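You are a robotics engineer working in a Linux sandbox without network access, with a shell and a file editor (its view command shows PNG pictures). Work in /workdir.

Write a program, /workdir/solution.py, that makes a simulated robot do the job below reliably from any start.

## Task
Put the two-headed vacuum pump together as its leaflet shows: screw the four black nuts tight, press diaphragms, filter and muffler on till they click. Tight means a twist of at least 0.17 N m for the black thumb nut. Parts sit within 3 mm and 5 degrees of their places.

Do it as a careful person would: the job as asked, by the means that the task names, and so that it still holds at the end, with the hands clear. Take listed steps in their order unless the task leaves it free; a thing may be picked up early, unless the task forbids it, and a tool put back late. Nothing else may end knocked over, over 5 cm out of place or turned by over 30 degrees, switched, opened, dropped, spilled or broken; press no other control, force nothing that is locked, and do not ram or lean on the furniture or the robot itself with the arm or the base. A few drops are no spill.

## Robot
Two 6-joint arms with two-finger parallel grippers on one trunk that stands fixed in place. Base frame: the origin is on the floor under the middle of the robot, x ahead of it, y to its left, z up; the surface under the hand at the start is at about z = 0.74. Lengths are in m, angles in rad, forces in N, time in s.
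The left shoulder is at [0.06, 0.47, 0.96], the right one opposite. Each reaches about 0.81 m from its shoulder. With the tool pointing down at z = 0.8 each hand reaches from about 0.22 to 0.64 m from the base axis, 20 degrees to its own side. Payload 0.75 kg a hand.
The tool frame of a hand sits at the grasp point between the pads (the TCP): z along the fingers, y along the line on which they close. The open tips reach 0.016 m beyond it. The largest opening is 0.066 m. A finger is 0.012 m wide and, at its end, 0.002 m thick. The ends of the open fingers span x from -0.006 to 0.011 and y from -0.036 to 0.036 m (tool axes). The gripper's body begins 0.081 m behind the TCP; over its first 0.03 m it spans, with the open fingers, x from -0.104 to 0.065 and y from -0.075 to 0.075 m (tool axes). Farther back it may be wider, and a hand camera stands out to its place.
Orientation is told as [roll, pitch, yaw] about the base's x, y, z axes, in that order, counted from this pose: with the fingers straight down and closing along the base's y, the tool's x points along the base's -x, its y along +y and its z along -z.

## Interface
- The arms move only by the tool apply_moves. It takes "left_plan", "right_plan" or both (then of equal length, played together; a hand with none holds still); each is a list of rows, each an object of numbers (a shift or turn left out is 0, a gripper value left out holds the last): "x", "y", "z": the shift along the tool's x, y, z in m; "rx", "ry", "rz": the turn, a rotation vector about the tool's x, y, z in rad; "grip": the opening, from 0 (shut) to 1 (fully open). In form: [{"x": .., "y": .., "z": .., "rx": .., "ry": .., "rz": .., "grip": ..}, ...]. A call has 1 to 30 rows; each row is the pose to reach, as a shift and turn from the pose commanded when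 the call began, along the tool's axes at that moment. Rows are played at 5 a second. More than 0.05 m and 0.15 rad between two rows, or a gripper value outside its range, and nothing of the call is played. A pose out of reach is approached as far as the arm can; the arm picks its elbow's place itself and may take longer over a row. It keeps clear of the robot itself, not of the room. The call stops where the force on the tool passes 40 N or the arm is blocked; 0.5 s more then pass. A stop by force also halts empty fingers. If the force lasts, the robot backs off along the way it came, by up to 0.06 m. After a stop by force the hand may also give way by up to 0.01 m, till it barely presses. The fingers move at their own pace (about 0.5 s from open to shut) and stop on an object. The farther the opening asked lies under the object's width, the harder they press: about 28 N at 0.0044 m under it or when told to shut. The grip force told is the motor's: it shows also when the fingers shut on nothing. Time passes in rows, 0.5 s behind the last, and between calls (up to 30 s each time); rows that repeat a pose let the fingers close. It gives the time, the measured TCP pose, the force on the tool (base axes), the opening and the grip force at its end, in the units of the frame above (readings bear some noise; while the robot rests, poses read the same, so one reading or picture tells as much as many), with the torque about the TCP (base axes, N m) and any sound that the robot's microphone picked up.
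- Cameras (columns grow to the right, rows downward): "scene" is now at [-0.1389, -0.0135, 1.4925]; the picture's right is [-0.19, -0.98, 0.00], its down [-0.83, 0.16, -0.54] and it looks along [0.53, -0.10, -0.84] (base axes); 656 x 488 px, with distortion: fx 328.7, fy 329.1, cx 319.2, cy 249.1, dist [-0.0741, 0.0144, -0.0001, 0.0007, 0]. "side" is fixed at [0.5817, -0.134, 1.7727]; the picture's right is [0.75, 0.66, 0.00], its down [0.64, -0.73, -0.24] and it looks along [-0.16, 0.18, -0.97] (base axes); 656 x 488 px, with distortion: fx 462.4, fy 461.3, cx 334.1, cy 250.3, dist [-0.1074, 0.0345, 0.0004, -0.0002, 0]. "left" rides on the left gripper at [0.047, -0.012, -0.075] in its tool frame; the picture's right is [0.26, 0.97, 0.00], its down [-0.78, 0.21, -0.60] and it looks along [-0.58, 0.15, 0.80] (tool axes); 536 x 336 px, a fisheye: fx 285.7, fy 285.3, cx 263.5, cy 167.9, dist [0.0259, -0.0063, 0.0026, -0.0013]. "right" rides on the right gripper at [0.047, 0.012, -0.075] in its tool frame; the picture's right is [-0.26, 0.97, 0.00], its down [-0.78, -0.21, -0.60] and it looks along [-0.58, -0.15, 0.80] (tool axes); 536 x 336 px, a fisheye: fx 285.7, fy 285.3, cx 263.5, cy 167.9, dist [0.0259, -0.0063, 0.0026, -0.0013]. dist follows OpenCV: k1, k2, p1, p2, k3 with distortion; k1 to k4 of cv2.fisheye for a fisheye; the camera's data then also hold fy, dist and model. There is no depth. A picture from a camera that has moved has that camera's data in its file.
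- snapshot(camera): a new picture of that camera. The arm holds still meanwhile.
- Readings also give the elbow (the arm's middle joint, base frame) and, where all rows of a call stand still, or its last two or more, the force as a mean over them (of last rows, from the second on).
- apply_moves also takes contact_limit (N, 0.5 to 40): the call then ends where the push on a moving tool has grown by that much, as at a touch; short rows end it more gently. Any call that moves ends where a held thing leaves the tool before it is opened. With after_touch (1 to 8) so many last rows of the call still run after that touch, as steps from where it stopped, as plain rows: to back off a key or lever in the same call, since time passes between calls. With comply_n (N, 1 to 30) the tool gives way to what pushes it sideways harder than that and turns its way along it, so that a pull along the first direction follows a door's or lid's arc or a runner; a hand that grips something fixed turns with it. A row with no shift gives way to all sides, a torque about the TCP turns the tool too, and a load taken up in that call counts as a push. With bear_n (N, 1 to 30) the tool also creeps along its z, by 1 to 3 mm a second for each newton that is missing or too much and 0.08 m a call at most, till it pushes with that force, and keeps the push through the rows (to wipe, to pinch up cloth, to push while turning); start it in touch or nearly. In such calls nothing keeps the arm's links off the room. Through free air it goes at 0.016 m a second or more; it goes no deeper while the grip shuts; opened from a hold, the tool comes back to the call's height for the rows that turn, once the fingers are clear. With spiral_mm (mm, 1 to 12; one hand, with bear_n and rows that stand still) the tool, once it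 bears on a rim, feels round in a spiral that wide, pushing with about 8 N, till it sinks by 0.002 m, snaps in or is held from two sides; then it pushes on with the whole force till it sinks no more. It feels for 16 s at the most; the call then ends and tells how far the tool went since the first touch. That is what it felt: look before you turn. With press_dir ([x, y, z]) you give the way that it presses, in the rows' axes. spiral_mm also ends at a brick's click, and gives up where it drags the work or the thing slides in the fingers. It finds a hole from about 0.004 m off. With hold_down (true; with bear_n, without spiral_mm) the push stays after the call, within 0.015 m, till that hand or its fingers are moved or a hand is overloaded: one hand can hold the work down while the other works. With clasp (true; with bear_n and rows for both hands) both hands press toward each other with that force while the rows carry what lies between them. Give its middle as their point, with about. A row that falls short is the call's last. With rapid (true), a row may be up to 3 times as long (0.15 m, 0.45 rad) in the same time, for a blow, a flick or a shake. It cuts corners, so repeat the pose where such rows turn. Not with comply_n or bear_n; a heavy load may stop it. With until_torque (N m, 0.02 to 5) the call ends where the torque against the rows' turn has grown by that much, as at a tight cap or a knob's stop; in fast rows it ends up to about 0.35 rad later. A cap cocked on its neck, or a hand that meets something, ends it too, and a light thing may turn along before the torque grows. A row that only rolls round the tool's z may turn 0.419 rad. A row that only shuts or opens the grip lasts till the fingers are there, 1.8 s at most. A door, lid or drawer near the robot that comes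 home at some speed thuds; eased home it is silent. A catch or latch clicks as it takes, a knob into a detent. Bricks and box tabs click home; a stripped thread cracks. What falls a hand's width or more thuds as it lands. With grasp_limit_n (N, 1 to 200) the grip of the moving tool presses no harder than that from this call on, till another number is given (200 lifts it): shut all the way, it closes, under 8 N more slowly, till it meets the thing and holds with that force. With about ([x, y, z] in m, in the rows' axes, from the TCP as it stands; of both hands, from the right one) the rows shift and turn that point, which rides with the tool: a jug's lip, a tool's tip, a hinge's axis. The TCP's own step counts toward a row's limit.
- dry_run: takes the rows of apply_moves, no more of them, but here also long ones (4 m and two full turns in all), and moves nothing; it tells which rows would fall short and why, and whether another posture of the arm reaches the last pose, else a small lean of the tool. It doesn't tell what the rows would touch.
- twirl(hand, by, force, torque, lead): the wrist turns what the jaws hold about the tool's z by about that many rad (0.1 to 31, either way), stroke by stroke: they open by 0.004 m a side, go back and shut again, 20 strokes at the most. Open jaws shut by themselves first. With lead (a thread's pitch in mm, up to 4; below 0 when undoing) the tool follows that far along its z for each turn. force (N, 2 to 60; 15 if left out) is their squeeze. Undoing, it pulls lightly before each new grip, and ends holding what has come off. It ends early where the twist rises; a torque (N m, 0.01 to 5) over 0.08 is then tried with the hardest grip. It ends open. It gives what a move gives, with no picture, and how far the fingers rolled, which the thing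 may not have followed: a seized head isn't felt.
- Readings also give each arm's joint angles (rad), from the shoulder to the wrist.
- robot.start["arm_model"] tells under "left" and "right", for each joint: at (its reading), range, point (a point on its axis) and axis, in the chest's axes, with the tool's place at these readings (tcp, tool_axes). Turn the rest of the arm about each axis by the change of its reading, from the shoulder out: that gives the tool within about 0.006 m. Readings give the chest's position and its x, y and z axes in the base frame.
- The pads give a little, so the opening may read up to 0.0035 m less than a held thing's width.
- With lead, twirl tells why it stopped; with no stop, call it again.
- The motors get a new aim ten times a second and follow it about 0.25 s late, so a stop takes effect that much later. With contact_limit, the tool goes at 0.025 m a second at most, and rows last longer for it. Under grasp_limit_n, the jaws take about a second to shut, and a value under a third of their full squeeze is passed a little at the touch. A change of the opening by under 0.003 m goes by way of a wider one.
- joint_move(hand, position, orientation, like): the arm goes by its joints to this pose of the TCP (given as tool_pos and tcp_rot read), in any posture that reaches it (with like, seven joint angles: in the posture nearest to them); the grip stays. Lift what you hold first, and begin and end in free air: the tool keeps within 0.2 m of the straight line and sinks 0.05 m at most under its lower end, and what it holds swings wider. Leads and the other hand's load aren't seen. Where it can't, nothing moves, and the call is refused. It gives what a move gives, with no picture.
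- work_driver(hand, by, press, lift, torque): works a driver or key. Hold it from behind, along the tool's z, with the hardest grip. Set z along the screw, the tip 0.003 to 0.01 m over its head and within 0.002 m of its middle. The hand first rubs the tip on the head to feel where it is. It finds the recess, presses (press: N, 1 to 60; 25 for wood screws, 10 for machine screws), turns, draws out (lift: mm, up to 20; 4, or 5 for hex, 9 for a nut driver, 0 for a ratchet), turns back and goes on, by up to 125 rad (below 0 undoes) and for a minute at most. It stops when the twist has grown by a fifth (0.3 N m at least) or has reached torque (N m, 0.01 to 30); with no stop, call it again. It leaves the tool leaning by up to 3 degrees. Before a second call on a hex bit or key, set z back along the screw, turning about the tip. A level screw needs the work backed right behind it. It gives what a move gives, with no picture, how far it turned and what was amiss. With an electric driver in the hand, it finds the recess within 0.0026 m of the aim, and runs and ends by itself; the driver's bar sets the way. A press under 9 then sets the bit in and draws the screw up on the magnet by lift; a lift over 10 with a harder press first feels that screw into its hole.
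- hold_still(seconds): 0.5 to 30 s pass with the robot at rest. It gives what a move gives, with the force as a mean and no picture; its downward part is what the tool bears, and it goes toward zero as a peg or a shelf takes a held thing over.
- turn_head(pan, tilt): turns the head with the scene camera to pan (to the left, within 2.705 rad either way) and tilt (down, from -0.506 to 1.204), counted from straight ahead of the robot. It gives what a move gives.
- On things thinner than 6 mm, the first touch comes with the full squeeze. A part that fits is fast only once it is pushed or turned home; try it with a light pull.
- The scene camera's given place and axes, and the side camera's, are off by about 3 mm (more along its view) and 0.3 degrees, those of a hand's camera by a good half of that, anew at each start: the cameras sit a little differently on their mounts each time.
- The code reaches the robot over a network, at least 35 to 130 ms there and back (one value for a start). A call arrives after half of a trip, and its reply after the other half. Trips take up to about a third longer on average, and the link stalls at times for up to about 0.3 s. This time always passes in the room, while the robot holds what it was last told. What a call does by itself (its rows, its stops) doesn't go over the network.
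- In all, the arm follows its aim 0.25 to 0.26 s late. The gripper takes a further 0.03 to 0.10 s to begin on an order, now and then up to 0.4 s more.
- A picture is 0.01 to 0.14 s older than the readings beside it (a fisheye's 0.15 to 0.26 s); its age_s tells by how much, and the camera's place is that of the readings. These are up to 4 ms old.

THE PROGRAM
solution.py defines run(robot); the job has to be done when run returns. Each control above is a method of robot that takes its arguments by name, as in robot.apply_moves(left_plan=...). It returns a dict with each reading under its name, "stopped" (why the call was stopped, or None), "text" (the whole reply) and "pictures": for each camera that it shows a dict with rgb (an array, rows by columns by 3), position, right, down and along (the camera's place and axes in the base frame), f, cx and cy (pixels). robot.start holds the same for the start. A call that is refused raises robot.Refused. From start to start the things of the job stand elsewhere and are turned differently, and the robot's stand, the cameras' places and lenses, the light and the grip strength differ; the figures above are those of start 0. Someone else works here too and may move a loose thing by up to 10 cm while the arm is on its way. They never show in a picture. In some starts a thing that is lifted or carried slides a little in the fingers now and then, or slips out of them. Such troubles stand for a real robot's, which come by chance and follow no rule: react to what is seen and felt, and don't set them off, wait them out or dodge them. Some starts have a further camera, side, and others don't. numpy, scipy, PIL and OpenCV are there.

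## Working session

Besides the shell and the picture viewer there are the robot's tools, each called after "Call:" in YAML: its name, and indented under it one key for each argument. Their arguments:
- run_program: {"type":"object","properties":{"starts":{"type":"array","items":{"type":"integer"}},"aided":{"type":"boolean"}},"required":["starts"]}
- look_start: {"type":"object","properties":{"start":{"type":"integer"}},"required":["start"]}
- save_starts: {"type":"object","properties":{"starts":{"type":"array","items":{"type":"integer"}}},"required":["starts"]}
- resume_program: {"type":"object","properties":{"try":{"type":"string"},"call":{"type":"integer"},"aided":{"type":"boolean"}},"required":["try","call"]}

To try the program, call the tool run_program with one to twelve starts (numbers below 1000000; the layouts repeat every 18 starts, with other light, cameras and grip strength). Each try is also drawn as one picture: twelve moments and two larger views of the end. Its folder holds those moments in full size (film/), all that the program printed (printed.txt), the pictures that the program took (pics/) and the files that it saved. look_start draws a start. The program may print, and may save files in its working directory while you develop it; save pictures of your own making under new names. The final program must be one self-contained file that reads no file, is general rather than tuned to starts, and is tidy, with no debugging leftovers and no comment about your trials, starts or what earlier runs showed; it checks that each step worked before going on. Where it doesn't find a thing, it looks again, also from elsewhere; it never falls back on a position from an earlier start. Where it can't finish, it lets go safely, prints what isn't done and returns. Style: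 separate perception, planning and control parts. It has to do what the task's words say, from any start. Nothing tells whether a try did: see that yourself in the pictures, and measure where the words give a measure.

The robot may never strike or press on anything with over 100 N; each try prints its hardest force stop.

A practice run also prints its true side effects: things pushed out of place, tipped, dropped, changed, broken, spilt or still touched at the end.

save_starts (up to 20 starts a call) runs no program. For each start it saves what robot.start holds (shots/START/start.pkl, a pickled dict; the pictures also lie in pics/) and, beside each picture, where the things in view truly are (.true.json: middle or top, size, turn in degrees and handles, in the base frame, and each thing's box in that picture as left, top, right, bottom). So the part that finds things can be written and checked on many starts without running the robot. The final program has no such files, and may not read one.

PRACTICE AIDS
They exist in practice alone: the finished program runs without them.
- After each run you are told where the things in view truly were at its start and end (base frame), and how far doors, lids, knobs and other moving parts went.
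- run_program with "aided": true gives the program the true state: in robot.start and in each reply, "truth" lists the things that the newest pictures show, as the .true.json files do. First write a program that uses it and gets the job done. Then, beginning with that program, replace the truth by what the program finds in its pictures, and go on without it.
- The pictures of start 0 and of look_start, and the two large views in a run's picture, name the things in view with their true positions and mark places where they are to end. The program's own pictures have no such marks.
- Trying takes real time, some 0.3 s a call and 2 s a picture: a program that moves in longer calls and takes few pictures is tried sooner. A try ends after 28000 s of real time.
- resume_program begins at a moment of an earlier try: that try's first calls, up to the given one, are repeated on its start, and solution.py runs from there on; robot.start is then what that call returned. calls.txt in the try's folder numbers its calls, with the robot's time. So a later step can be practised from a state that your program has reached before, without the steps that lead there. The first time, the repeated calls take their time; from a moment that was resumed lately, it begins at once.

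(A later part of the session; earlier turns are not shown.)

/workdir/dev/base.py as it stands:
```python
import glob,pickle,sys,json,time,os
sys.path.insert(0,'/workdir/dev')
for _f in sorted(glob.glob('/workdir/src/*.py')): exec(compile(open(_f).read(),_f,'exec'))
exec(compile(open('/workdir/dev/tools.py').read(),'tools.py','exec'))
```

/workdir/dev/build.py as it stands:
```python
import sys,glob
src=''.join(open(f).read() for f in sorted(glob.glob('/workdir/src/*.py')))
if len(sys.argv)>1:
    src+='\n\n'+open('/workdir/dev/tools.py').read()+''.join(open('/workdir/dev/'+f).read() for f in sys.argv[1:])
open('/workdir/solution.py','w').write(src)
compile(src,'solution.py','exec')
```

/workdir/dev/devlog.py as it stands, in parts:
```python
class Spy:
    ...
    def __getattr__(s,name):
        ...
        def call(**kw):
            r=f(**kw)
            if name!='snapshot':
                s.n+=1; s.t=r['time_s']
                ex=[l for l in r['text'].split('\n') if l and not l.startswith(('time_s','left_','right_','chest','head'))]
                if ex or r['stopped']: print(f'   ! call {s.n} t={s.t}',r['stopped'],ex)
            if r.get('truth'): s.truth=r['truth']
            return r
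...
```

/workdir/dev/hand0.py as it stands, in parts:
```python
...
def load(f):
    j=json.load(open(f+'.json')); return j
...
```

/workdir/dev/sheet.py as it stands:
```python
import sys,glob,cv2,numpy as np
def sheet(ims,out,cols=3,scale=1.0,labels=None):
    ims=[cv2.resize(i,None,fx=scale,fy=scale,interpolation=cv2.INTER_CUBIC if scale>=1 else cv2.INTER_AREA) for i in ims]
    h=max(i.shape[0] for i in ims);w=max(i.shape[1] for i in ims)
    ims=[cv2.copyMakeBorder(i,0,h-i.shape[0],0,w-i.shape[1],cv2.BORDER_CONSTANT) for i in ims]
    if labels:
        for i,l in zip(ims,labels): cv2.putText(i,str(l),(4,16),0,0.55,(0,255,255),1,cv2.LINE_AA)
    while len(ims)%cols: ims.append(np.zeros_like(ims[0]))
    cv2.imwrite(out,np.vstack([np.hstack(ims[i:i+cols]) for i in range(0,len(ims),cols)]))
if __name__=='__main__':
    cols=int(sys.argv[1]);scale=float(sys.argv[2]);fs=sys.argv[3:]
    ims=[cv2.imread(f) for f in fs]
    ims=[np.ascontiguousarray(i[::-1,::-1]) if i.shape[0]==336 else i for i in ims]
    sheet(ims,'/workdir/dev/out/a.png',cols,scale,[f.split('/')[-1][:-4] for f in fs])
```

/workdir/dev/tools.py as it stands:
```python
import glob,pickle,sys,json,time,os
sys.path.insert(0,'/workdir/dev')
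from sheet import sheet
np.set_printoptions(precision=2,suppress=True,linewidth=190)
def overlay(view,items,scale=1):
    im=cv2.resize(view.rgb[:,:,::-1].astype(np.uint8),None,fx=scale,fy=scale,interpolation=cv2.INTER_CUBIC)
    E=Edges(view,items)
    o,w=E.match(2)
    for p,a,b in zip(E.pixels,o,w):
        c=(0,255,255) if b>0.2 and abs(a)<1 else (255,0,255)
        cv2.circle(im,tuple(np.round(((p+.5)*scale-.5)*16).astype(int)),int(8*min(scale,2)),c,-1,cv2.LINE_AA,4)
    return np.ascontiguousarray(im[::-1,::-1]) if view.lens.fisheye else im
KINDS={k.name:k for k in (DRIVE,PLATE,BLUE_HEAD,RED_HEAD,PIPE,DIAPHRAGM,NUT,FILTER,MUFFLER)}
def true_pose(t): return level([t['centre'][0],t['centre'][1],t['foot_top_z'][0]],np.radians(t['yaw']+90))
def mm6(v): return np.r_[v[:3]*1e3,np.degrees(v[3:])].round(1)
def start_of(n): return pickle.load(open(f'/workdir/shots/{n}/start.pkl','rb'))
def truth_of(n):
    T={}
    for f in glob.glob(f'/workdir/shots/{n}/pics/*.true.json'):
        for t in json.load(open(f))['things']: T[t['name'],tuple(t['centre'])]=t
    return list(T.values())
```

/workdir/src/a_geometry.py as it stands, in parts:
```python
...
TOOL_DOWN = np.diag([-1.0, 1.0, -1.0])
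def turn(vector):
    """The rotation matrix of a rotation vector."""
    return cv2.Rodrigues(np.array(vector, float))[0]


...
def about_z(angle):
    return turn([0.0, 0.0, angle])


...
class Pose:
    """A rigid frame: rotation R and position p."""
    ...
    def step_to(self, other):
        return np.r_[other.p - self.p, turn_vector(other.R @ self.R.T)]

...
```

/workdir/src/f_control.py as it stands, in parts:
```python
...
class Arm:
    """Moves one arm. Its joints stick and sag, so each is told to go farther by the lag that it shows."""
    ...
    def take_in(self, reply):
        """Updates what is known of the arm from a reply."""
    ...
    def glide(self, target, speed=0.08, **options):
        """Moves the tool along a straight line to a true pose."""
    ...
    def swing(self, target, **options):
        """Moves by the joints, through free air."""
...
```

```bash
cd /workdir; grep -v "joints allow" runs/008_start12/printed.txt | cut -c1-260 | sed "s/TRUTH \[('[a-z]*', \[[0-9., -]*\], \[[0-9., -]*\], [0-9.-]*, 0), /TRUTH /" | head -110
```

```text
['valve plate', 'blue pump head', 'valve plate', 'red pump head', 'link pipe', 'pump diaphragm', 'black thumb nut', 'black thumb nut', 'pump diaphragm', 'black thumb nut', 'black thumb nut', 'inlet filter', 'exhaust muffler', 'pump drive']
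    l n8 dq [-384. -407.  590.    0. -195. -380.] miss [-0.2  2.7  0.6  1.  -5.2 -0.6] [ 0.8 -0.6 -0.9] F [11.8  -7.3   3.6   0.24  0.23 -0.02] 0.0658
    r n11 dq [-187.  -22.  326.   -1. -418. -931.] miss [ 0.5 -2.2 -0.   5.2 -1.5 -2.4] [-0.6  1.1  1.1] F [11.2  11.2   0.1  -0.26  0.15 -0.01] 0.0658
 look v000 c4 t7.1 r jump [-1.8  4.4  0.9 -0.1 -1.4 -0.9] off [-1.8  4.4  0.9 -0.1 -1.4 -0.9] plat18:1.00 head175:0.98 plat181:0.97 pipe68:0.87 diap28:0.89 nut41:0.95 nut20:1.00 filt63:0.84 muff21:0.90 driv649:0.86
    r n9 dq [ 165.  179.  -81. -281. -288.  787.] miss [-1.6  2.7 -4.   2.4  3.2 -2. ] [ 0.6 -0.2 -0.4] F [ -6.3  -10.4    1.7   -0.3    0.25  -0.14] 0.0658
 look v001 c5 t11.0 r jump [-0.3  0.7 -0.7  0.1 -0.3  0.2] off [-3.   6.5  1.   0.6 -1.4 -0.5] plat97:0.96 head142:0.95 plat186:0.95 head54:0.98 pipe52:0.92 filt60:0.82 driv715:0.76
    r n18 dq [ -362.    11.   -22.   613.    23. -1651.] miss [-1.5 -6.8  3.9  1.9 -0.4 -3.5] [-0.1 -0.7  2.6] F [-15.3   -9.9   -0.8    0.05  -0.37  -0.09] 0.0658
 look v002 c6 t16.1 r jump [-1.2 -2.   0.6 -0.1 -0.1 -0.1] off [-3.5  1.7  0.1 -0.3 -0.9 -0.9] head134:0.87 pipe76:0.95 diap18:0.94 nut37:0.92 diap69:0.96 muff19:0.84 driv718:0.76
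pump diaphragm 6.746401792258654 28.0
    r n10 dq [-138.  200. -307. -300.  -91.  819.] miss [ 0.7  1.9 -7.4 -1.4  4.3  6.9] [0.8 0.6 1.2] F [-22.3   -9.4    0.2    0.04   0.06  -0.02] 0.0302
    r n4 dq [   1.  192. -110.   -1.  -83.    6.] miss [  0.2  -7.   12.3  -0.4 -12.6  -0.4] [0.  0.  1.2] F [-21.7   -9.5    3.4   -0.1    0.42  -0.02] 0.0302
 look v003 c8 t23.1 r jump [ 0.3 -0.4  0.2 -0.  -0.  -0. ] off [-2.6  4.5  0.8  0.  -1.1 -0.7] diap117:0.97
    r n3 dq [  2.  68. -49.  -1. -26.   2.] miss [  0.8  -2.9   8.   -0.8 -13.3   0.4] [0.5 0.6 0.1] F [-24.6  -11.8    5.4   -0.07   0.44   0.03] 0.0302
 look v004 c9 t24.7 r jump [ 0.1  0.1  0.2 -0.   0.1  0. ] off [-2.7  4.6  1.   0.  -1.  -0.7] diap118:0.95
    r n2 dq [  1.  31. -23.  -1. -18.   1.] miss [ -1.6  -4.8  12.    5.8 -13.6  -5.7] [ 0.2 -0.3 -0. ] F [-23.5  -10.5    5.8   -0.08   0.4   -0.03] 0.0302
    r n1 dq [-1.  5.  0.  1. -6. -1.] miss [ 0.5 -1.5  2.2 -0.9  5.2  0.6] [-1.2 -0.3 -0.3] F [-21.6   -9.9    5.     0.05  -0.33   0.  ] 0.0302
    r n1 dq [ 0.  0.  0.  1.  6. -1.] miss [ 0.1  0.2 -0.7  1.   6.  -0.9] [-0.9 -0.2 -0.4] F [10.9   4.6   4.2  -0.19  0.3   0.05] 0.0302
    r n1 dq [ 0.  0.  0.  1.  5. -1.] miss [ 1.6 -0.  -0.  -6.3  5.2  3.1] [-0.9 -0.2 -0.5] F [ 0.9   0.8   3.1   0.06 -0.43  0.02] 0.0302
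    r n1 dq [ 0.  0.  0. -1.  5. -1.] miss [ 0.6  0.6 -1.2 -1.1  5.6 -0.9] [-0.8 -0.1 -0.5] F [19.    8.6   2.6  -0.16  0.18  0.04] 0.0302
 look v005 c14 t30.1 r jump [-0.   0.   0.1 -0.   0.  -0. ] off [-2.8  4.7  1.   0.  -1.  -0.7] diap103:0.94
    r n3 dq [  0. -54.   4.  -1.  50.   1.] miss [-0.  -6.2  3.6  0.6 -9.5 -0.3] [1.6 0.8 3.6] F [ 1.6   1.6  -8.1   0.05 -0.37  0.01] 0.0145
 look v006 c16 t32.8 r jump [0. 0. 0. 0. 0. 0.] off [-2.7  4.6  1.  -0.  -1.  -0.7] diap83:0.67 | held [ 8.2 -1.9 22. ] at [ 128.2 -166.5   26.4   -0.1    0.1    7.9] sd [0.2 0.1 0.3 0.6 0.7 0.8]
width 0.0145
   TRUTH ('hragm', [0.669, -0.192, 0.774], [0.766, 0.782], -82.0, 1)]
    r n4 dq [  -0. -235.  144.   -1.   91.    2.] miss [ 0.8  1.   2.8  2.4 -4.3  0.8] [-0.3  0.8 -1.4] F [24.7  10.9  -2.8   0.21 -0.28 -0.03] 0.0145
    r n11 dq [ 347. -107.  204. -385.   46.  917.] miss [ 2.6  6.9 -7.7 -6.1 -0.6  9.1] [ 0.9  1.8 -1. ] F [ 9.8   7.4  -5.4   0.3  -0.13  0.14] 0.0145
    r n3 dq [ -9.  85. -19. -21. -66.  27.] miss [ -0.7   8.6 -13.8  -4.3   3.8   3.3] [ 2.5  0.7 -0.4] F [-15.8  -14.     2.1   -0.25   0.34  -0.17] 0.0145
 look v007 c19 t38.6 r jump [-0.5 -0.5 -0.  -0.  -0.1  0. ] off [-2.6  6.3  1.4  0.5 -1.4 -0.3] head60:1.00 plat170:0.98 diap78:0.73 filt78:0.88 driv393:0.79 | held [ 8.3 -1.9 22. ] at [ -3.1 -71.4  80.2  -0.1   0.8 -14.4] sd [0.2 0.1 0.3 0.6 0.9 0.8]
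    r n2 dq [  2.  19.  -2. -22. -22.  24.] miss [ 1.1  7.1 -1.9 -3.1  5.4  1.3] [-0.8 -0.9 -3.7] F [-3.8  -3.2   4.5  -0.23  0.28 -0.17] 0.0145
 look v008 c20 t40.1 r jump [ 0.   0.1 -0.3 -0.  -0.  -0. ] off [-2.7  6.5  1.2  0.5 -1.4 -0.3] head43:1.00 plat170:0.99 diap76:0.88 filt79:0.84 driv410:0.80 | held [ 8.2 -1.9 22. ] at [  1.  -69.   75.6   0.7  -0.5 -14.6] sd [0.2 0.1 0.3 0.6 0.8 0.8]
    r n1 dq [-0.  6.  0.  0.  4.  0.] miss [-0.5  4.2 -0.9  0.7  3.7 -2.5] [-0.5 -1.  -2.5] F [ 5.1   4.4   4.8  -0.09  0.22 -0.1 ] 0.0145
    r n1 dq [-0.  4.  0.  1.  3. -3.] miss [  0.1  -1.1   2.1  -6.6 -11.9   6.1] [1.6 1.1 0.9] F [-16.4  -13.4    1.2    0.21  -0.29   0.13] 0.0145
    r n1 dq [ -0.   0.   0.  -4. -10.   4.] miss [ 1.2 -1.1  0.4 -0.6  4.7  1.3] [-0.8 -0.2  0.3] F [-2.7  -2.    4.8  -0.2   0.31 -0.16] 0.0145
    r n1 dq [ 2.  0.  0. -4.  5.  3.] miss [ 2.1 -0.1 -0.2 -4.1  4.3  3.6] [-0.7 -0.   0.1] F [-2.7  -4.    1.9   0.28 -0.21  0.14] 0.0145
 look v009 c24 t44.3 r jump [ 0.2 -0.2  0.2  0.  -0.   0. ] off [-2.4  6.3  1.3  0.5 -1.4 -0.3] head43:1.00 plat178:0.97 diap75:0.85 filt80:0.91 driv405:0.80 | held [ 8.3 -1.9 21.9] at [  0.8 -70.3  71.5   0.3   0.1 -14.6] sd [0.2 0.1 0.3 0.6 0.9 0.8]
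    r n1 dq [ 3.  0.  0. -5.  4.  5.] miss [ 1.3 -0.  -0.3 -4.9  2.6  3.8] [-0.1 -0.1  0.3] F [-9.2  -8.6   1.9   0.3  -0.17  0.14] 0.0145
    r n1 dq [ 2.  0.  0. -6.  2.  5.] miss [-0.9 -0.3  0.4  3.2  0.9 -2.3] [-0.2 -0.4 -0.2] F [-6.2  -7.3   2.1   0.34 -0.19  0.11] 0.0145
    r n1 dq [ 0.  0.  0. -1.  2.  0.] miss [-0.1  0.2  0.2 -1.  -5.1  0.1] [0.6 0.7 0.1] F [-10.4  -11.1    0.9    0.29  -0.18   0.09] 0.0145
    r n1 dq [-0.  0.  0. -1. -5. -1.] miss [-0.7 -2.4  2.3  2.6 -3.8 -0.1] [0.1 0.3 0.7] F [-8.6  -7.7   3.   -0.18  0.3  -0.2 ] 0.0145
 look v010 c28 t48.5 r jump [-0.   0.2 -0.2 -0.   0.   0. ] off [-2.5  6.6  1.1  0.5 -1.4 -0.3] head48:1.00 plat179:0.97 diap75:0.83 filt80:0.89 driv404:0.81 | held [ 8.3 -1.9 21.9] at [ -0.1 -70.3  70.8  -0.3  -0.1 -14.6] sd [0.2 0.1 0.3 0.6 1.  0.8]
aligned True
   TRUTH ('hragm', [0.54, -0.095, 0.818], [0.811, 0.826], -105.0, 0)]
    r n2 dq [ -1.   5.   8.  -1. -16.   7.] miss [-0.2  0.7  3.2  2.2 -6.   4.9] [-0.3  0.4 -1.3] F [-1.4  -0.2   6.1  -0.19  0.34 -0.18] 0.0145
 look v011 c29 t50.1 r jump [-0.1 -0.1  0.1  0.  -0.   0.1] off [-2.6  6.5  1.2  0.5 -1.4 -0.2] head46:1.00 plat183:0.97 diap75:0.84 filt82:0.84 driv409:0.81 | held [ 8.4 -1.9 21.9] at [  0.1 -70.8  67.5  -0.4   0.2 -14.5] sd [0.2 0.1 0.3 0.6 0.9 0.8]
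   TRUTH ('hragm', [0.54, -0.096, 0.815], [0.807, 0.822], -104.0, 0)]
    r n3 dq [  1.   7.   8.  -7. -18.  16.] miss [-1.9 -1.3  1.5  2.4 -4.2 -2.2] [ 0.6 -0.2  0.3] F [ 5.6   4.9   5.6  -0.36  0.34 -0.19] 0.0145
 look v012 c30 t51.9 r jump [ 0.1 -0.1 -0.2 -0.1 -0.  -0.1] off [-2.6  6.5  1.   0.4 -1.4 -0.3] head41:1.00 plat191:0.98 diap51:0.76 filt82:0.85 driv398:0.74 | held [ 9.1 -1.8 20.7] at [ -1.7 -70.1  61.7  -0.4   1.2 -14.7] sd [0.3 0.2 0.6 0.7 1.  0.8]
   TRUTH ('hragm', [0.54, -0.095, 0.808], [0.801, 0.816], -105.0, 0)]
    r n2 dq [0. 0. 0. 0. 0. 0.] miss [-0.5 -0.8  1.5  1.4 -2.2 -0.6] [-0. -0.  0.] F [-12.3  -13.5    5.1    0.35  -0.2    0.16] 0.0145
F 2 [ -1.7 -70.2  61.7  -0.5   1.2 -14.8]
    r n2 dq [0. 0. 0. 0. 0. 0.] miss [ 0.8  2.4 -5.2 -0.3  6.5  0. ] [-0.   0.1  0. ] F [-5.1  -7.7   6.5   0.2  -0.48  0.27] 0.0145
F 4 [ -1.7 -70.2  61.7  -0.4   1.2 -14.7]
    r n2 dq [0. 0. 0. 0. 0. 0.] miss [ 0.4 -0.   0.4 -1.9 -0.3  1.4] [-0. -0.  0.] F [-2.9  -4.3   9.9   0.2  -0.53  0.21] 0.0145
F 6 [ -1.7 -70.2  61.7  -0.4   1.2 -14.8]
    r n2 dq [0. 0. 0. 0. 0. 0.] miss [ 0.4  0.3 -0.5 -1.   0.4  0.5] [-0.   0.1  0. ] F [ 4.8   4.5  14.2  -0.31 -0.11 -0.04] 0.0145
F 9 [ -1.7 -70.3  61.7  -0.3   1.3 -14.7]
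    r n2 dq [0. 0. 0. 0. 0. 0.] miss [ 0.4 -0.1  0.6 -1.8 -0.5 -2. ] [-0. -0.  0.] F [ 1.6  -0.1  17.9  -0.15 -0.13  0.11] 0.0145
F 12 [ -1.7 -70.3  61.7  -0.2   1.4 -14.9]
    r n2 dq [0. 0. 0. 0. 0. 0.] miss [ 1.4 -0.7  2.8 -7.1 -2.5  2.1] [-0. -0.  0.] F [ 1.6  -2.2  20.4  -0.12 -0.36  0.17] 0.0145
F 15 [ -1.8 -70.2  61.7   0.    1.6 -15.1]
    r n2 dq [0. 0. 0. 0. 0. 0.] miss [  2.9  -0.2   2.1 -12.5  -1.2  -0.6] [-0.   0.1  0.1] F [ 0.3  -2.4  22.6  -0.02 -0.49  0.23] 0.0145
F 18 [ -1.9 -70.1  61.6   0.5   2.1 -15.6]
 look v013 c37 t60.5 r jump [-0.   0.2 -0.1  0.1  0.  -0. ] off [-2.5  6.6  0.9  0.5 -1.4 -0.3] head43:1.00 plat194:1.00 diap50:0.74 filt82:0.88 driv390:0.79 | held [ 9.2 -1.7 19.7] at [ -2.5 -69.9  62.2   0.3   2.5 -15.6] sd [0.3 0.1 0.5 0.7 0.9 0.8]
   TRUTH ('hragm', [0.54, -0.095, 0.808], [0.801, 0.816], -105.0, 0)]
    r n3 dq [0. 0. 0. 0. 0. 0.] miss [ -2.1   4.  -11.6  12.9  12.6 -12.8] [ 0.2 -0.   0.2] F [10.1   8.5   2.2  -0.1  -0.01 -0.09] 0.0145
    r n4 dq [ 12. -83.  20.  17.  64. -20.] miss [-1.8 -0.6  1.5  3.8 -6.4 -4.5] [ 0.6  0.3 -0. ] F [13.5  13.3  -6.2   0.2  -0.29  0.17] 0.0296
 look v014 c40 t65.8 r jump [ 0.4  0.   0.5  0.1 -0.1  0.1] off [-1.9  6.6  1.6  0.6 -1.5 -0.3] head108:0.99 plat160:0.99 diap21:1.00 diap85:0.56 filt76:0.88 driv441:0.90
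   TRUTH ('hragm', [0.54, -0.095, 0.808], [0.801, 0.816], -105.0, 0)]
[ -0.14 -69.54  61.76]
valve plate 3.1915635104002824 16.0
    r n1 dq [  5. -30.   3.   6.  26.  -8.] miss [0.3 1.1 1.6 0.7 1.1 0.6] [-0.7 -0.3 -1.3] F [14.4  13.3  -3.9   0.21 -0.27  0.12] 0.0296
    r n6 dq [-178. -228.  355.  227.  -19. -320.] miss [-3.2  5.8 -0.3  4.4 -2.3 -7.7] [ 0.4 -0.8 -2.9] F [15.6  11.   -3.1  -0.15  0.09 -0.01] 0.0655
    r n5 dq [ -25.  191.  -29.  -16. -160.    6.] miss [ 1.7 -3.6  0.2 -4.3 -6.   5.5] [1.2 1.4 2.2] F [-13.    -8.2    3.8   -0.19   0.36  -0.09] 0.0655
 look v015 c43 t70.8 r jump [-0.7 -2.2 -0.  -0.1  0.1  0.1] off [-1.8  3.3  0.9  0.  -1.2 -0.3] head252:0.89 plat239:1.00 driv144:0.65
    r n3 dq [ -2.  56. -12. -15. -56.  19.] miss [-0.   0.1 -4.   2.7  3.6 -6. ] [0.5 0.6 0.9] F [-11.5   -8.3    4.5   -0.15   0.36  -0.09] 0.0655
 look v016 c44 t72.5 r jump [-0.4 -0.6  0.4  0.  -0.1  0.1] off [-2.5  3.1  1.2  0.1 -1.3 -0.2] head242:0.81 plat300:0.97 driv123:0.69
    r n2 dq [ -3.  30. -17.   0. -11.  -6.] miss [-2.2  2.3 -7.1 -2.   2.  -4.9] [ 2.3 -0.3  0.7] F [-13.7   -7.8    4.2   -0.32   0.28  -0.01] 0.0655
    r n1 dq [ -3.   5.   0.  -4. -13.  -2.] miss [-0.2 -2.6  4.3 -3.4 -7.6  5.5] [ 0.5 -0.1  0.5] F [-13.    -7.6    5.4   -0.22   0.29  -0.1 ] 0.0655
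 look v017 c46 t75.0 r jump [ 0.2 -0.4 -0.1  0.  -0.  -0. ] off [-2.4  2.8  1.   0.1 -1.3 -0.2] head196:0.77 plat327:0.96 driv84:0.55
    r n3 dq [ -0. -62.   0.  16.  60. -21.] miss [ 2.6  1.5  1.4 -1.  -4.   2.6] [-0.7  1.2 -1. ] F [ 2.7   3.   -6.7  -0.1  -0.01 -0.01] 0.055
 look v018 c48 t78.3 r jump [-0.   0.2  0.1  0.   0.  -0. ] off [-2.   3.4  1.1  0.1 -1.3 -0.3] head234:0.83 plat299:0.96 driv100:0.64 | held [ 3.3 -2.  18.4] at [ -20.2 -180.7   31.3    0.3   -0.     3.8] sd [0.1 0.  0.1 0.2 0.1 0.1]
width 0.055
   TRUTH ('plate', [0.52, -0.203, 0.776], [0.771, 0.782], -86.0, 0)]
    r n4 dq [  22. -209.   43.   22.  167.  -16.] miss [-1.5 -3.9  0.8  4.4 -4.8 -6.3] [0.8 0.5 1.9] F [ 7.4   4.9  -6.8   0.15 -0.29  0.06] 0.055
    r n9 dq [ 129.  391. -719.  -14.  352.  139.] miss [-1.7  0.9 -8.5  4.8  4.6 -1.8] [0.8 0.4 1.9] F [-20.3  -20.1   -2.3    0.34  -0.19   0.1 ] 0.055
    r n1 dq [ -4.  14.  -7.   4. -10.  -2.] miss [-0.2  0.   2.6 -1.8  4.4 -0.3] [-0.8 -1.4 -1. ] F [ 2.7   3.3   3.8  -0.32  0.19 -0.05] 0.055
 look v019 c51 t83.3 r jump [ 0.1  0.3  0.4 -0.1  0.  -0.1] off [-1.1  4.7  0.9 -0.1 -1.5 -0.8] plat16:1.00 head150:0.96 plat299:0.86 diap40:0.90 filt72:0.92 driv238:0.74 | held [ 3.2 -2.  18.4] at [  1.  -68.5 113.4   0.2  -0.3  -0.1] sd [0.1 0.  0.1 0.2 0.1 
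    r n2 dq [ -2.   3.  25.  -0. -24.   1.] miss [ -0.7   2.8 -15.2   0.8   7.4  -5.5] [1.7 1.  3.1] F [-8.6  -7.9   1.4   0.14 -0.04  0.01] 0.055
 look v020 c52 t85.0 r jump [ 0.2  0.6  0.8  0.1 -0.1 -0. ] off [-1.   5.2  1.6  0.1 -1.5 -0.8] head151:0.97 plat299:0.88 diap25:0.88 filt75:0.89 driv213:0.83 | held [ 3.2 -2.  18.4] at [ -1.5 -70.6 101.6   0.    0.1  -0.1] sd [0.1 0.  0.1 0.2 0.1 0.1]
    r n1 dq [-1. -4.  0. -1. -4. -2.] miss [-0.8 -5.9  9.9  3.1 -5.2 -1. ] [-0.7 -0.4  0.4] F [-3.1  -3.8  -7.7   0.32 -0.18  0.04] 0.055
    r n1 dq [ 0.  0.  0.  0.  4. -2.] miss [ -0.6   0.4   4.6   2.4 -12.7  -2.1] [ 0.8  1.  -1.4] F [-4.4  -4.2  -6.9   0.25 -0.28  0.1 ] 0.055
    r n1 dq [-2.  0.  0.  7. -7. -5.] miss [-2.4  0.8 -0.2  0.1 -6.6 -5.7] [ 1.8 -0.2 -0.2] F [ 5.6   5.2  -4.7  -0.09  0.   -0.05] 0.055
    r n1 dq [-2.  2.  0. -1. -7. -5.] miss [ 2.6  0.5 -5.6  0.9  2.7  3.7] [-0.5  1.8  1.4] F [-0.8   0.1   3.4  -0.17  0.08 -0.07] 0.055
 look v021 c56 t89.2 r jump [-0.1  0.3  0.4  0.   0.  -0. ] off [-1.1  5.5  1.8  0.1 -1.5 -0.8] head151:0.97 plat299:0.87 diap24:0.79 filt74:0.85 driv207:0.81 | held [ 3.2 -2.  18.4] at [  0.3 -71.8 103.   -0.2   0.    0.1] sd [0.1 0.  0.1 0.2 0.1 0.1]
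    r n1 dq [ 3.  0.  0. -2. -3.  6.] miss [ -0.7  -1.1 -13.4   3.4  12.7  -5.2] [0.6 0.6 4.6] F [11.1   8.5   3.1  -0.13  0.37 -0.07] 0.055
    r n1 dq [-1. -9.  0.  2.  1. -2.] miss [-0.4  1.8  0.4  1.6 -5.2 -1.6] [ 0.5  0.6 -1.1] F [15.4  13.8  -3.9  -0.04 -0.03  0.02] 0.055
    r n1 dq [-0.  2.  0.  1. -5. -1.] miss [-0.5  0.2 -0.3 -0.  -2.2 -1. ] [0.6 0.1 0.1] F [-15.3  -13.2    0.3   -0.08  -0.04  -0.04] 0.055
    r n1 dq [-1.  0.  0.  1. -3. -1.] miss [-0.6 -1.   0.3  0.5 -2.1 -1.4] [0.5 0.1 0.6] F [-14.5  -12.7    0.8   -0.09  -0.02  -0.01] 0.055
 look v022 c60 t93.3 r jump [-0.2 -0.5 -0.9 -0.2  0.1 -0. ] off [-1.3  5.   0.9 -0.  -1.4 -0.8] head150:0.97 plat299:0.87 diap28:0.82 filt74:0.86 driv213:0.81 | held [ 3.2 -2.  18.4] at [ -0.8 -70.9 102.5   0.   -0.2  -0. ] sd [0.1 0.  0.1 0.2 0.1 0.1]
    r n1 dq [-0. -2.  0.  1. -4. -1.] miss [-0.1  3.1 -0.1 -1.6  2.9 -1.7] [-0.4 -0.8 -1.9] F [23.7  21.9  -1.6  -0.38  0.23 -0.09] 0.055
    r n1 dq [-0.  3.  0. -0.  3. -3.] miss [ 0.9  0.4 -1.2  0.1  3.1  6.7] [-0.6  0.2  0. ] F [-13.4  -11.2   -0.2    0.25  -0.31   0.04] 0.055
    r n1 dq [1. 0. 0. 1. 2. 7.] miss [-2.4 -1.9 -0.   0.8 -1.3  4.8] [ 1.1 -0.7  1.2] F [-15.   -14.2   -0.9    0.28  -0.18   0.09] 0.055
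    r n1 dq [-2. -2.  0.  1. -1.  5.] miss [ 0.7 -3.2  0.6 -1.5 -2.5 -0.6] [0.4 0.6 1.9] F [11.   10.6  -3.7  -0.25  0.17 -0.08] 0.055
 look v023 c64 t97.7 r jump [-0.3 -0.  -0.2 -0.1  0.   0.1] off [-1.6  4.9  0.6 -0.1 -1.4 -0.7] head148:0.96 plat299:0.88 diap27:0.85 filt74:0.84 driv213:0.81 | held [ 3.2 -2.  18.4] at [ -0.8 -70.9 101.8   0.1  -0.1  -0. ] sd [0.1 0.  0.1 0.2 0.1 0.1]
    r n1 dq [ 0. -3.  0. -1. -3.  0.] miss [ 2.   0.8 -0.2 -2.4  0.1  2.6] [-0.5  0.6 -0.3] F [-0.6  -0.7  -8.3   0.17 -0.33  0.02] 0.055
    r n1 dq [1. 0. 0. 0. 0. 2.] miss [ 1.3  0.9 -0.2  0.   0.4  2.1] [-0.6  0.6 -0.5] F [ 7.5   5.7  -5.7   0.03 -0.14  0.07] 0.055
    r n1 dq [1. 0. 0. 2. 1. 2.] miss [-1.4  0.4  0.9  2.1  0.9  0.5] [-0.1 -0.7 -0.7] F [13.1  10.6  -3.7  -0.16  0.19 -0.03] 0.055
    r n1 dq [-0.  2.  0. -1.  1.  1.] miss [ 1.8 -0.2 -2.   2.2  0.9  2.9] [-0.7  1.4  0.7] F [-10.9   -9.3    0.2    0.17  -0.3    0.09] 0.055
aligned False
   TRUTH ('plate', [0.541, -0.096, 0.849], [0.843, 0.854], -90.0, 1)]
```

```bash
cd /workdir; python3 dev/sheet.py 3 0.75 runs/008_start12/v0{03,05,06,07,09,13,17,19,20,22,24,29}.png
```

```text
(no output)
```

View /workdir/dev/out/a.png

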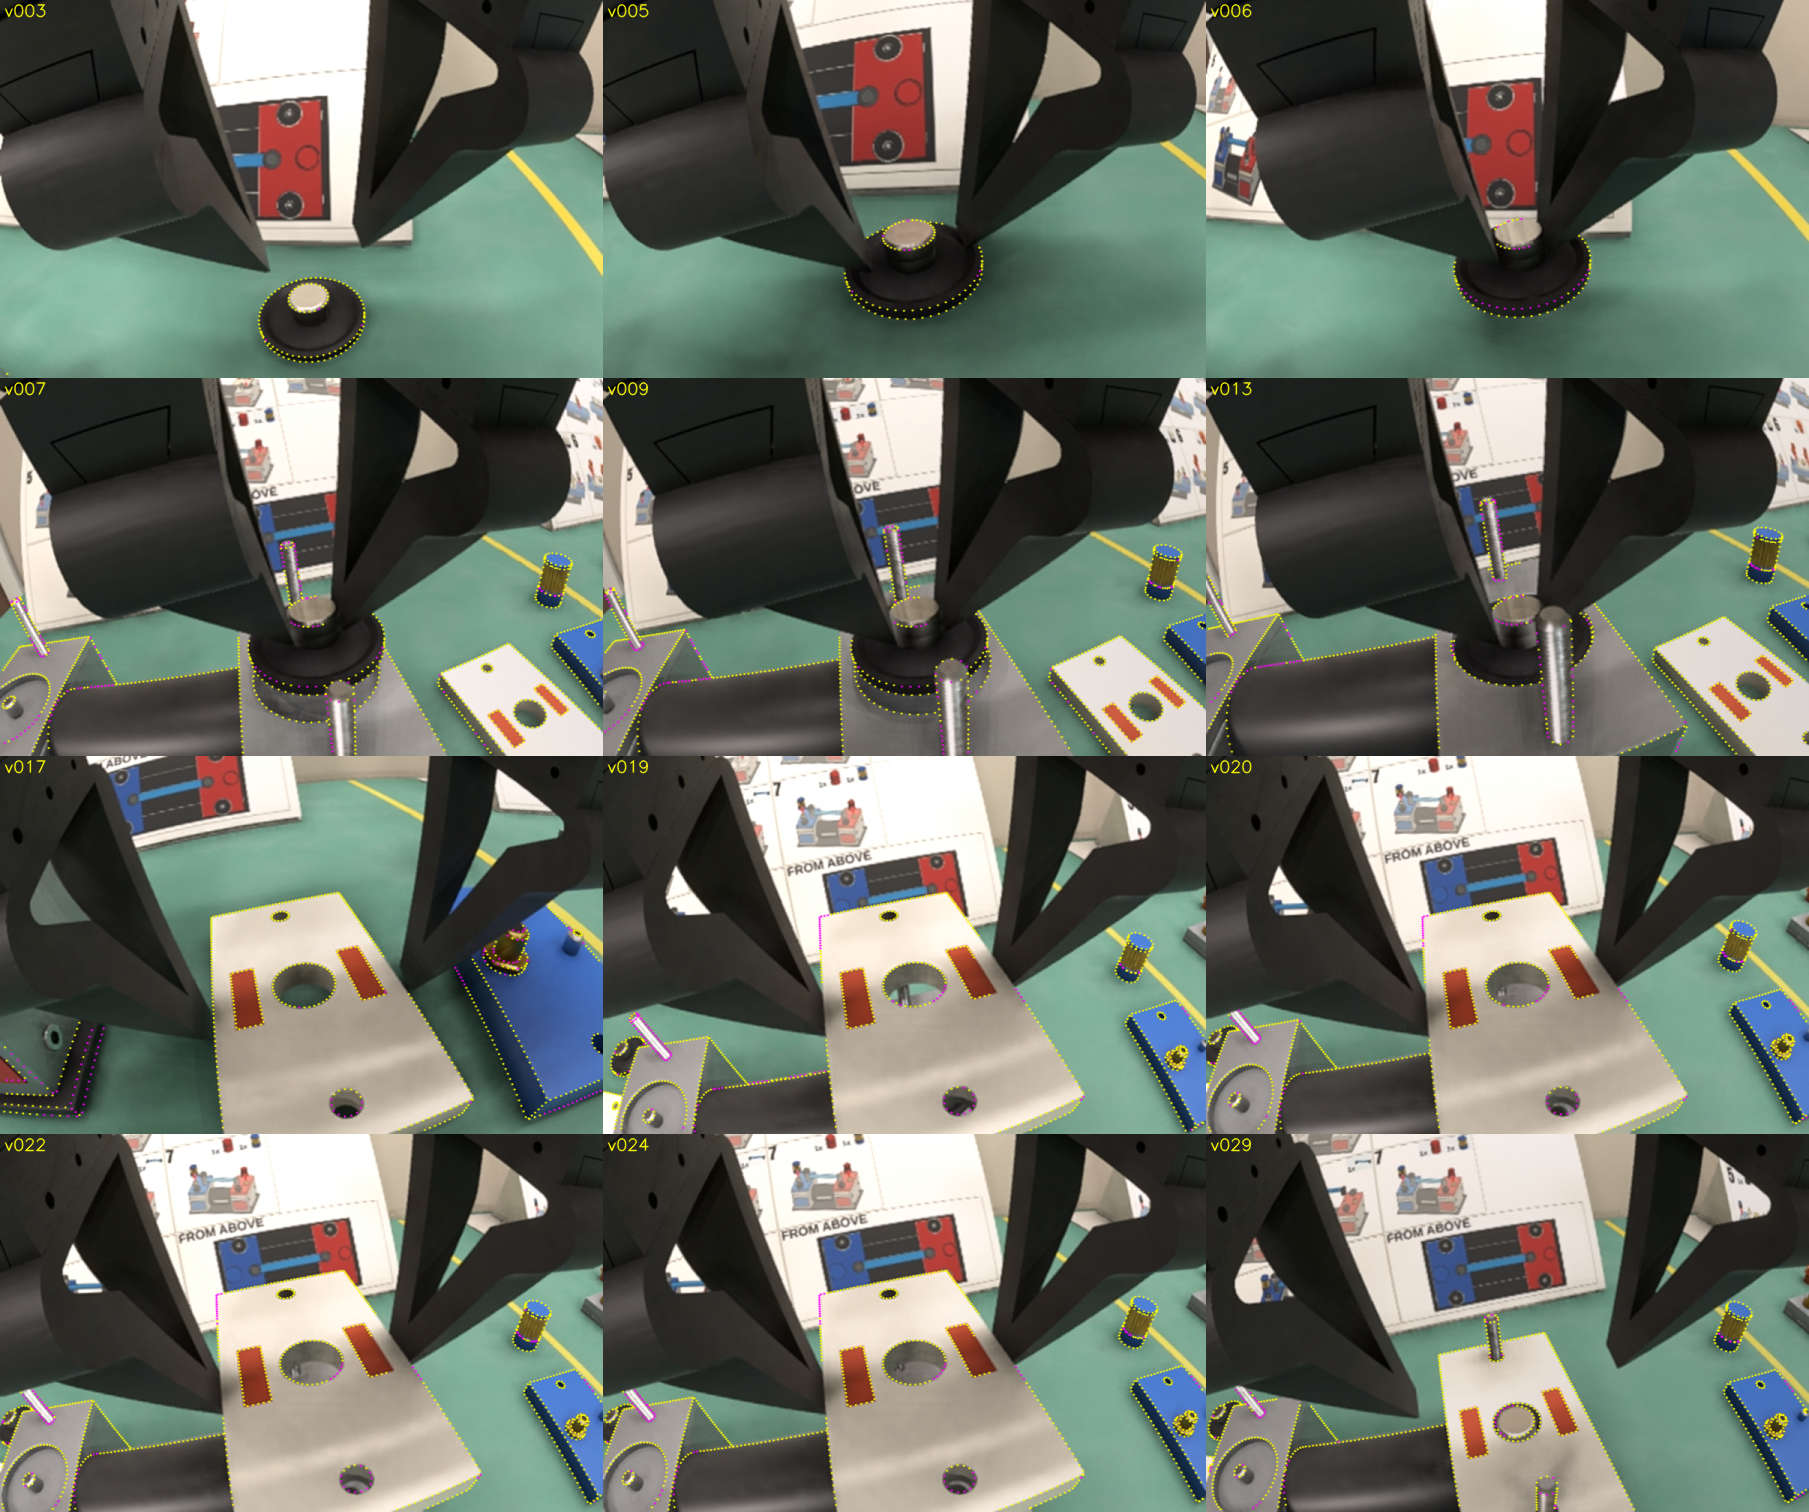

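```bash
cd /workdir; grep "! call" runs/008_start12/printed.txt | sed 's/"right joints allow[^"]*"//' | grep -v "None \[\]" | cut -c1-250; grep -v "joints allow" runs/008_start12/printed.txt | cut -c1-260 | sed -n '111,122p' ; cat > dev/an3.py <<'EOF'
from base import *
L=pickle.load(open(glob.glob(f'/workdir/runs/{sys.argv[1]}*/lags.pkl')[0],'rb'))
for side,q0,qt,order,q,w,push,free,n,J in L[2:60]:
    print(n,'dq',((q-q0)*1e3).round(0),'lag',((order-q)*1e3).round(1),'tau',(-J.T@w).round(2))
EOF
cd dev; python3 an3.py 008 | head -45
```

```text
   ! call 1 t=2.5 None ["left joints allow a turn about the tool's z of: [3.491, -2.443]"]
   ! call 30 t=51.9 None [, 'heard: snap']
    r n3 dq [  2.  16. -12.   1.   3.   4.] miss [  0.9   8.9 -14.3  -0.8  10.6   0.6] [ 0.3  0.5 -1. ] F [ 0.9   0.2   4.4  -0.23  0.29 -0.05] 0.055
 look v024 c69 t103.5 r jump [ 0.4  0.2  0.4  0.1 -0.1 -0.1] off [-1.2  5.1  1.  -0.  -1.5 -0.8] head145:0.97 plat299:0.88 diap20:0.95 filt75:0.89 driv208:0.82 | held [ 3.2 -2.  18.4] at [  0.2 -70.4  98.5   0.3  -0.2   0.1] sd [0.1 0.  0.1 0.2 0.1 0.1]
   TRUTH [('plate', [0.542, 0.153, 0.745], [0.74, 0.75], -100.0, 0), ('plate', [0.54, -0.095, 0.843], [0.838, 0.849], -90.0, 0)]
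    r n3 dq [ 1. 15. -7. -2.  1.  2.] miss [ 0.   3.4 -7.9  0.2  4.9 -0.3] [0.5 0.4 0.4] F [-6.1  -6.    2.3  -0.19  0.35 -0.05] 0.055
 look v025 c70 t105.4 r jump [-0.2 -0.   0.   0.  -0.  -0. ] off [-1.5  5.   1.   0.  -1.5 -0.8] head140:0.98 plat299:0.89 filt75:0.85 driv189:0.84 | held [ 3.2 -2.  18.4] at [ -0.7 -70.7  91.6  -0.    0.1   0. ] sd [0.1 0.  0.1 0.2 0.1 0.1]
   TRUTH [('plate', [0.542, 0.153, 0.745], [0.74, 0.75], -100.0, 0), ('plate', [0.539, -0.095, 0.836], [0.831, 0.842], -90.0, 0)]
    r n6 dq [  0.  24.  11.  -4. -33.   8.] miss [-0.6 -1.7 -0.6 -1.9 -2.1  1.5] [1.  0.  1.4] F [-1.4  -2.1   4.   -0.2   0.34 -0.07] 0.055
 look v026 c71 t107.8 r jump [ 0.2  0.2  0.5  0.1 -0.1 -0. ] off [-1.4  5.2  1.3  0.1 -1.6 -0.8] head101:1.00 plat283:0.80 filt60:0.88 driv168:0.80 | held [ 3.2 -2.  18.4] at [ -0.8 -70.   74.1  -0.    0.2   0. ] sd [0.1 0.  0.1 0.3 0.2 0.1]
   TRUTH [('plate', [0.542, 0.153, 0.745], [0.74, 0.75], -100.0, 0), ('plate', [0.539, -0.095, 0.818], [0.813, 0.824], -90.0, 0)]
    r n4 dq [ -0.  12.   9.  -5. -23.   6.] miss [-0.2  3.3  0.  -3.2 -4.6  3.8] [ 0.8 -0.2 -1.8] F [-3.3  -1.9   6.3  -0.13  0.17 -0.08] 0.055
 look v027 c72 t110.0 r jump [ 0.1 -0.2 -0.6 -0.1 -0.   0. ] off [-1.3  5.   0.7  0.  -1.6 -0.8] head86:1.00 plat284:0.94 filt53:0.85 driv171:0.79 | held [ 3.2 -2.  18.5] at [ -0.7 -70.3  66.1  -0.1   0.2   0.1] sd [0.1 0.  0.1 0.2 0.1 0.1]
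   TRUTH [('plate', [0.542, 0.153, 0.745], [0.74, 0.75], -100.0, 0), ('plate', [0.539, -0.095, 0.811], [0.806, 0.816], -90.0, 0)]
9 dq [ 166.  176.  -77. -283. -291.  789.] lag [  0.7  -1.8 -18.    0.4   0.2  -0. ] tau [ 1.45 -0.31 -3.3   0.03 -2.66 -0.05]
18 dq [ -360.    18.   -26.   612.    23. -1648.] lag [ -3.5 -11.3 -10.1   4.4   1.6  -5.5] tau [-0.65 -1.42 -5.13  0.53 -3.13  0.05]
10 dq [-138.  198. -299. -298.  -96.  812.] lag [ -1.3  -4.  -21.4  -3.4   1.3   8.9] tau [-0.33 -1.94 -6.01 -0.1  -4.33 -0.05]
4 dq [   1.  199. -122.   -0.  -71.    6.] lag [  2.5 -13.2  -1.7  -2.4 -15.6   1.6] tau [-0.12 -1.99 -5.6  -0.08 -4.35 -0.06]
3 dq [  1.  71. -57.  -0. -13.   1.] lag [  3.2 -10.8  -4.4  -3.  -17.9   2.3] tau [ 0.42 -1.89 -5.95  0.03 -4.82 -0.03]
2 dq [  3.  36. -35.  -7.  -5.   7.] lag [  1.1 -14.    1.2   3.3 -19.8  -3.7] tau [-0.03 -1.56 -5.35 -0.09 -4.47 -0.07]
1 dq [ -1.   7.  -2.   2. -11.  -2.] lag [ -1.4 -12.2   1.2   1.6  -2.6  -1.4] tau [ 0.11 -1.04 -4.39  0.13 -3.45  0.05]
1 dq [-0. -0.  1. -0. -0. -0.] lag [ -0.9 -11.9  -0.9   3.1   8.   -2.7] tau [0.14 4.81 4.5  0.07 2.13 0.06]
1 dq [-2.  0.  0.  7.  0. -4.] lag [  1.4 -11.9  -0.9  -3.8   8.8   1. ] tau [-0.26  2.72  1.89  0.06  0.9   0.08]
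1 dq [-0. -1.  1. -0. -0. -0.] lag [  2.6 -11.3  -2.1  -2.   10.8  -1.7] tau [-0.07  5.65  6.53  0.02  3.72  0.06]
3 dq [  0. -48.   0.  -2.  59.   2.] lag [  2.  -59.3  -5.4  -0.7  -2.7   0.1] tau [-0.54 -4.68 -2.13  0.01  0.02  0.06]
4 dq [  -1. -236.  141.   -4.   96.    1.] lag [  2.6 -52.3   2.4   1.4   0.9   1. ] tau [ 0.16  0.65  5.68 -0.08  4.93 -0.06]
11 dq [ 344. -113.  212. -379.   46.  908.] lag [  4.9 -43.8  -8.2  -7.1   4.6   9.4] tau [-0.   -1.94  1.66  0.04  2.28 -0.  ]
3 dq [ -9.  76.  -5. -17. -70.  24.] lag [ -2.7  -1.6 -23.   -5.4  -2.4   3.6] tau [ 1.01 -1.65 -5.75 -0.51 -4.25 -0.05]
2 dq [  1.  12.  -0. -19. -27.  23.] lag [  3.4  -1.5 -12.7  -5.8   0.7   2.9] tau [ 0.3   1.75 -0.23  0.02 -1.05 -0.05]
1 dq [ 0.  1.  1. -1. -0.  3.] lag [  2.   -2.8 -12.4  -2.6   8.9  -0.4] tau [-0.12  3.51  3.39  0.33  1.27 -0.05]
1 dq [-1.  5. -2.  7. 15. -9.] lag [-1.3 -6.5 -9.8 -5.7 -5.3  4.8] tau [ 0.22 -1.6  -5.39 -0.51 -3.45  0.03]
1 dq [ -1.   1.  -0.  -4. -14.   3.] lag [-1.  -7.6 -9.4 -4.5  1.6  2.4] tau [ 0.12  2.11  0.33  0.01 -0.72 -0.06]
1 dq [-0.  0.  0.  0.  1. -0.] lag [ 4.8 -7.7 -9.6 -8.3  9.4  5.2] tau [ 0.78  0.9  -0.37  0.15 -0.45  0.  ]
1 dq [ 1.  0.  0. -0.  2.  1.] lag [  4.9  -7.8 -10.  -10.7   9.3   6.9] tau [ 0.58 -0.12 -2.68 -0.22 -1.87 -0.01]
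1 dq [ 2.  0. -0. -9.  2.  7.] lag [ 3.2 -8.  -9.6 -4.2  8.6  2.3] tau [ 1.09  0.43 -1.67 -0.01 -1.31 -0.05]
1 dq [ 0. -0. -0.  0.  7.  0.] lag [ 3.7 -7.8 -9.3 -7.1  2.9  3.2] tau [ 1.38 -1.05 -3.78 -0.2  -2.48 -0.05]
1 dq [ 1.  2. -2. -3. -1. -0.] lag [  2.7 -10.2  -7.   -3.8  -5.3   0.5] tau [ 0.71 -0.   -2.66 -0.28 -2.35 -0.1 ]
2 dq [ -1.   5.   4.  -3. -10.   2.] lag [-2.  -5.1  2.8 -3.2 -9.   8.5] tau [-0.24  3.15  1.38  0.04 -0.26 -0.08]
3 dq [  2.   9.   7.  -9. -14.  18.] lag [ 1.8 -7.1  1.  -3.  -7.2  1.5] tau [-0.08  3.9   3.63  0.48  1.12 -0.01]
2 dq [ 1.  1. -2. -1.  2.  1.] lag [ 1.3 -0.8  3.1  4.  -3.2  0.9] tau [ 1.75  0.96 -3.28 -0.01 -2.76 -0.01]
2 dq [-1. -2.  5.  0. -6. -0.] lag [ 2.1  8.7 -1.7  9.3  7.5  0.9] tau [ 1.53  3.17  0.03  0.71 -0.93  0.15]
2 dq [-0.  0. -0.  2.  0. -1.] lag [ 2.5 15.4  0.7 12.8  9.3  2.4] tau [0.78 5.79 2.4  0.87 0.03 0.1 ]
2 dq [-0. -0.  0.  1. -0. -0.] lag [ 2.9 26.4  3.1 20.1 12.8  2.8] tau [-0.34  9.32  6.68  1.21  1.77  0.11]
2 dq [-0.  0. -1.  2.  0.  2.] lag [ 3.2 36.6  6.6 26.6 15.5  0.9] tau [ 0.53 10.92  6.44  1.4   1.07  0.17]
2 dq [-1.  1. -3.  7.  3. -2.] lag [ 4.6 46.5 12.3 28.8 16.   2.9] tau [ 1.48 12.42  7.06  1.85  1.03  0.21]
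2 dq [-3.  0. -2. 13.  1.  1.] lag [ 6.6 57.  17.4 31.  18.   2.4] tau [ 1.03 13.77  7.65  1.85  1.17  0.22]
3 dq [  2.  -4.  12. -13. -13.  13.] lag [  1.6  -2.8 -12.    7.5  11.9 -10.4] tau [-0.24  3.07  4.63  0.56  2.42 -0.03]
4 dq [ 14. -83.  18.  14.  70. -15.] lag [  1.9 -51.3   1.1   3.1   0.1  -4.2] tau [-1.41 -1.47  3.51  0.13  3.59  0.07]
1 dq [  5. -31.   1.   5.  25.  -9.] lag [  3.3 -49.7   1.7   1.6   6.   -0.6] tau [-0.98 -0.36  4.3   0.3   3.77  0.02]
6 dq [-175. -234.  355.  223.  -17. -312.] lag [ -5.  -40.3  -0.1   5.2  -5.3  -8.9] tau [-0.63 -0.19  4.98  0.15  3.42  0.03]
5 dq [ -26.  194.  -30.  -12. -154.    0.] lag [ -0.   -8.1 -10.9  -9.7  -9.    9.1] tau [ 0.38 -0.96 -4.9  -0.23 -3.24 -0.05]
3 dq [ -2.  56.  -8. -18. -60.  25.] lag [ -1.1  -5.9 -15.   -4.3  -1.   -0.7] tau [ 0.85 -0.69 -4.42 -0.13 -2.96 -0.06]
2 dq [ -0.  27. -10.   2. -13.  -1.] lag [ -3.3  -3.7 -19.7  -1.2  -1.2  -6.2] tau [-0.05 -1.34 -5.21 -0.17 -3.27  0.06]
1 dq [-3.  8. -4. -0. -6. -8.] lag [ -2.2  -7.7  -9.9  -9.3 -10.    2.7] tau [ 0.16 -0.56 -4.57 -0.23 -3.05 -0.05]
3 dq [ -3. -63.  -1.  17.  64. -23.] lag [  0.5 -45.9 -11.2  -1.    0.8   1.4] tau [-0.66 -2.92 -0.58 -0.16  0.44  0.02]
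4 dq [  24. -205.   42.   18.  172.   -9.] lag [  1.5 -49.6   0.9   4.   -1.6  -6.5] tau [-0.27 -2.37  1.05  0.    1.78  0.03]
9 dq [ 131.  390. -711.  -19.  347.  141.] lag [  1.3  -6.4 -20.5  -2.5   7.9   1.8] tau [ 1.92 -3.42 -6.96  0.02 -5.31  0.01]
1 dq [ -4.  14.  -9.   6. -15.  -2.] lag [-1.2 -7.4 -9.4 -2.2  0.5 -0.5] tau [-0.52  2.33  1.9   0.11  0.62  0.03]
2 dq [ -1.   0.  41.  -1. -31.   7.] lag [ -1.8  -4.6 -15.   -2.5   5.1  -1.8] tau [ 0.57 -0.22 -2.26 -0.03 -2.12 -0.03]
```

```bash
cd /workdir; sed -i "s/if l and not l.startswith(('time_s','left_','right_','chest','head'))/if l and not l.startswith(('time_s','left_','right_','chest','head','left joints','right joints'))/" dev/devlog.py; cat > dev/x2.py <<'EOF'

def run(robot):
    R=Arm(robot,'right')
    def tp(p,head,tilt,roll=0): return Pose(p,about_z(head)@turn([0,-tilt,0])@TOOL_DOWN@about_z(roll))
    R.swing(tp([0.50,-0.12,0.93],0.67,0.2)); R.glide(tp([0.50,-0.12,0.90],0.67,0.2))
    p0=R.reading;q0=R.q
    def show(n): print(n,(p0.R.T@(R.reading.p-p0.p)*1e3).round(1),(p0.R.T@p0.step_to(R.reading)[3:]*1e3).round(0),'q',((R.q-q0)*1e3).round(1),'F',R.wrench,R.reply['time_s'])
    def call(n,rows): R.take_in(robot.apply_moves(right_plan=rows)); show(n)
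    for i in range(6): call('zero',[{'x':0.}])
    for i in range(3): call('zero5',[{'x':0.}]*5)
    for i in range(3): R.take_in(robot.hold_still(seconds=0.7)); show('hold')
    for i in range(14): call('y+.3',[{'y':0.0003}])
    for i in range(14): call('y-.3',[{'y':-0.0003}])
    for i in range(14): call('x+.4',[{'x':0.0004}])
    for i in range(14): call('x-.4',[{'x':-0.0004}])
    for i in range(8): call('rz',[{'rz':0.002}])
EOF
python3 dev/build.py x2.py
```

```text
(no output)
```

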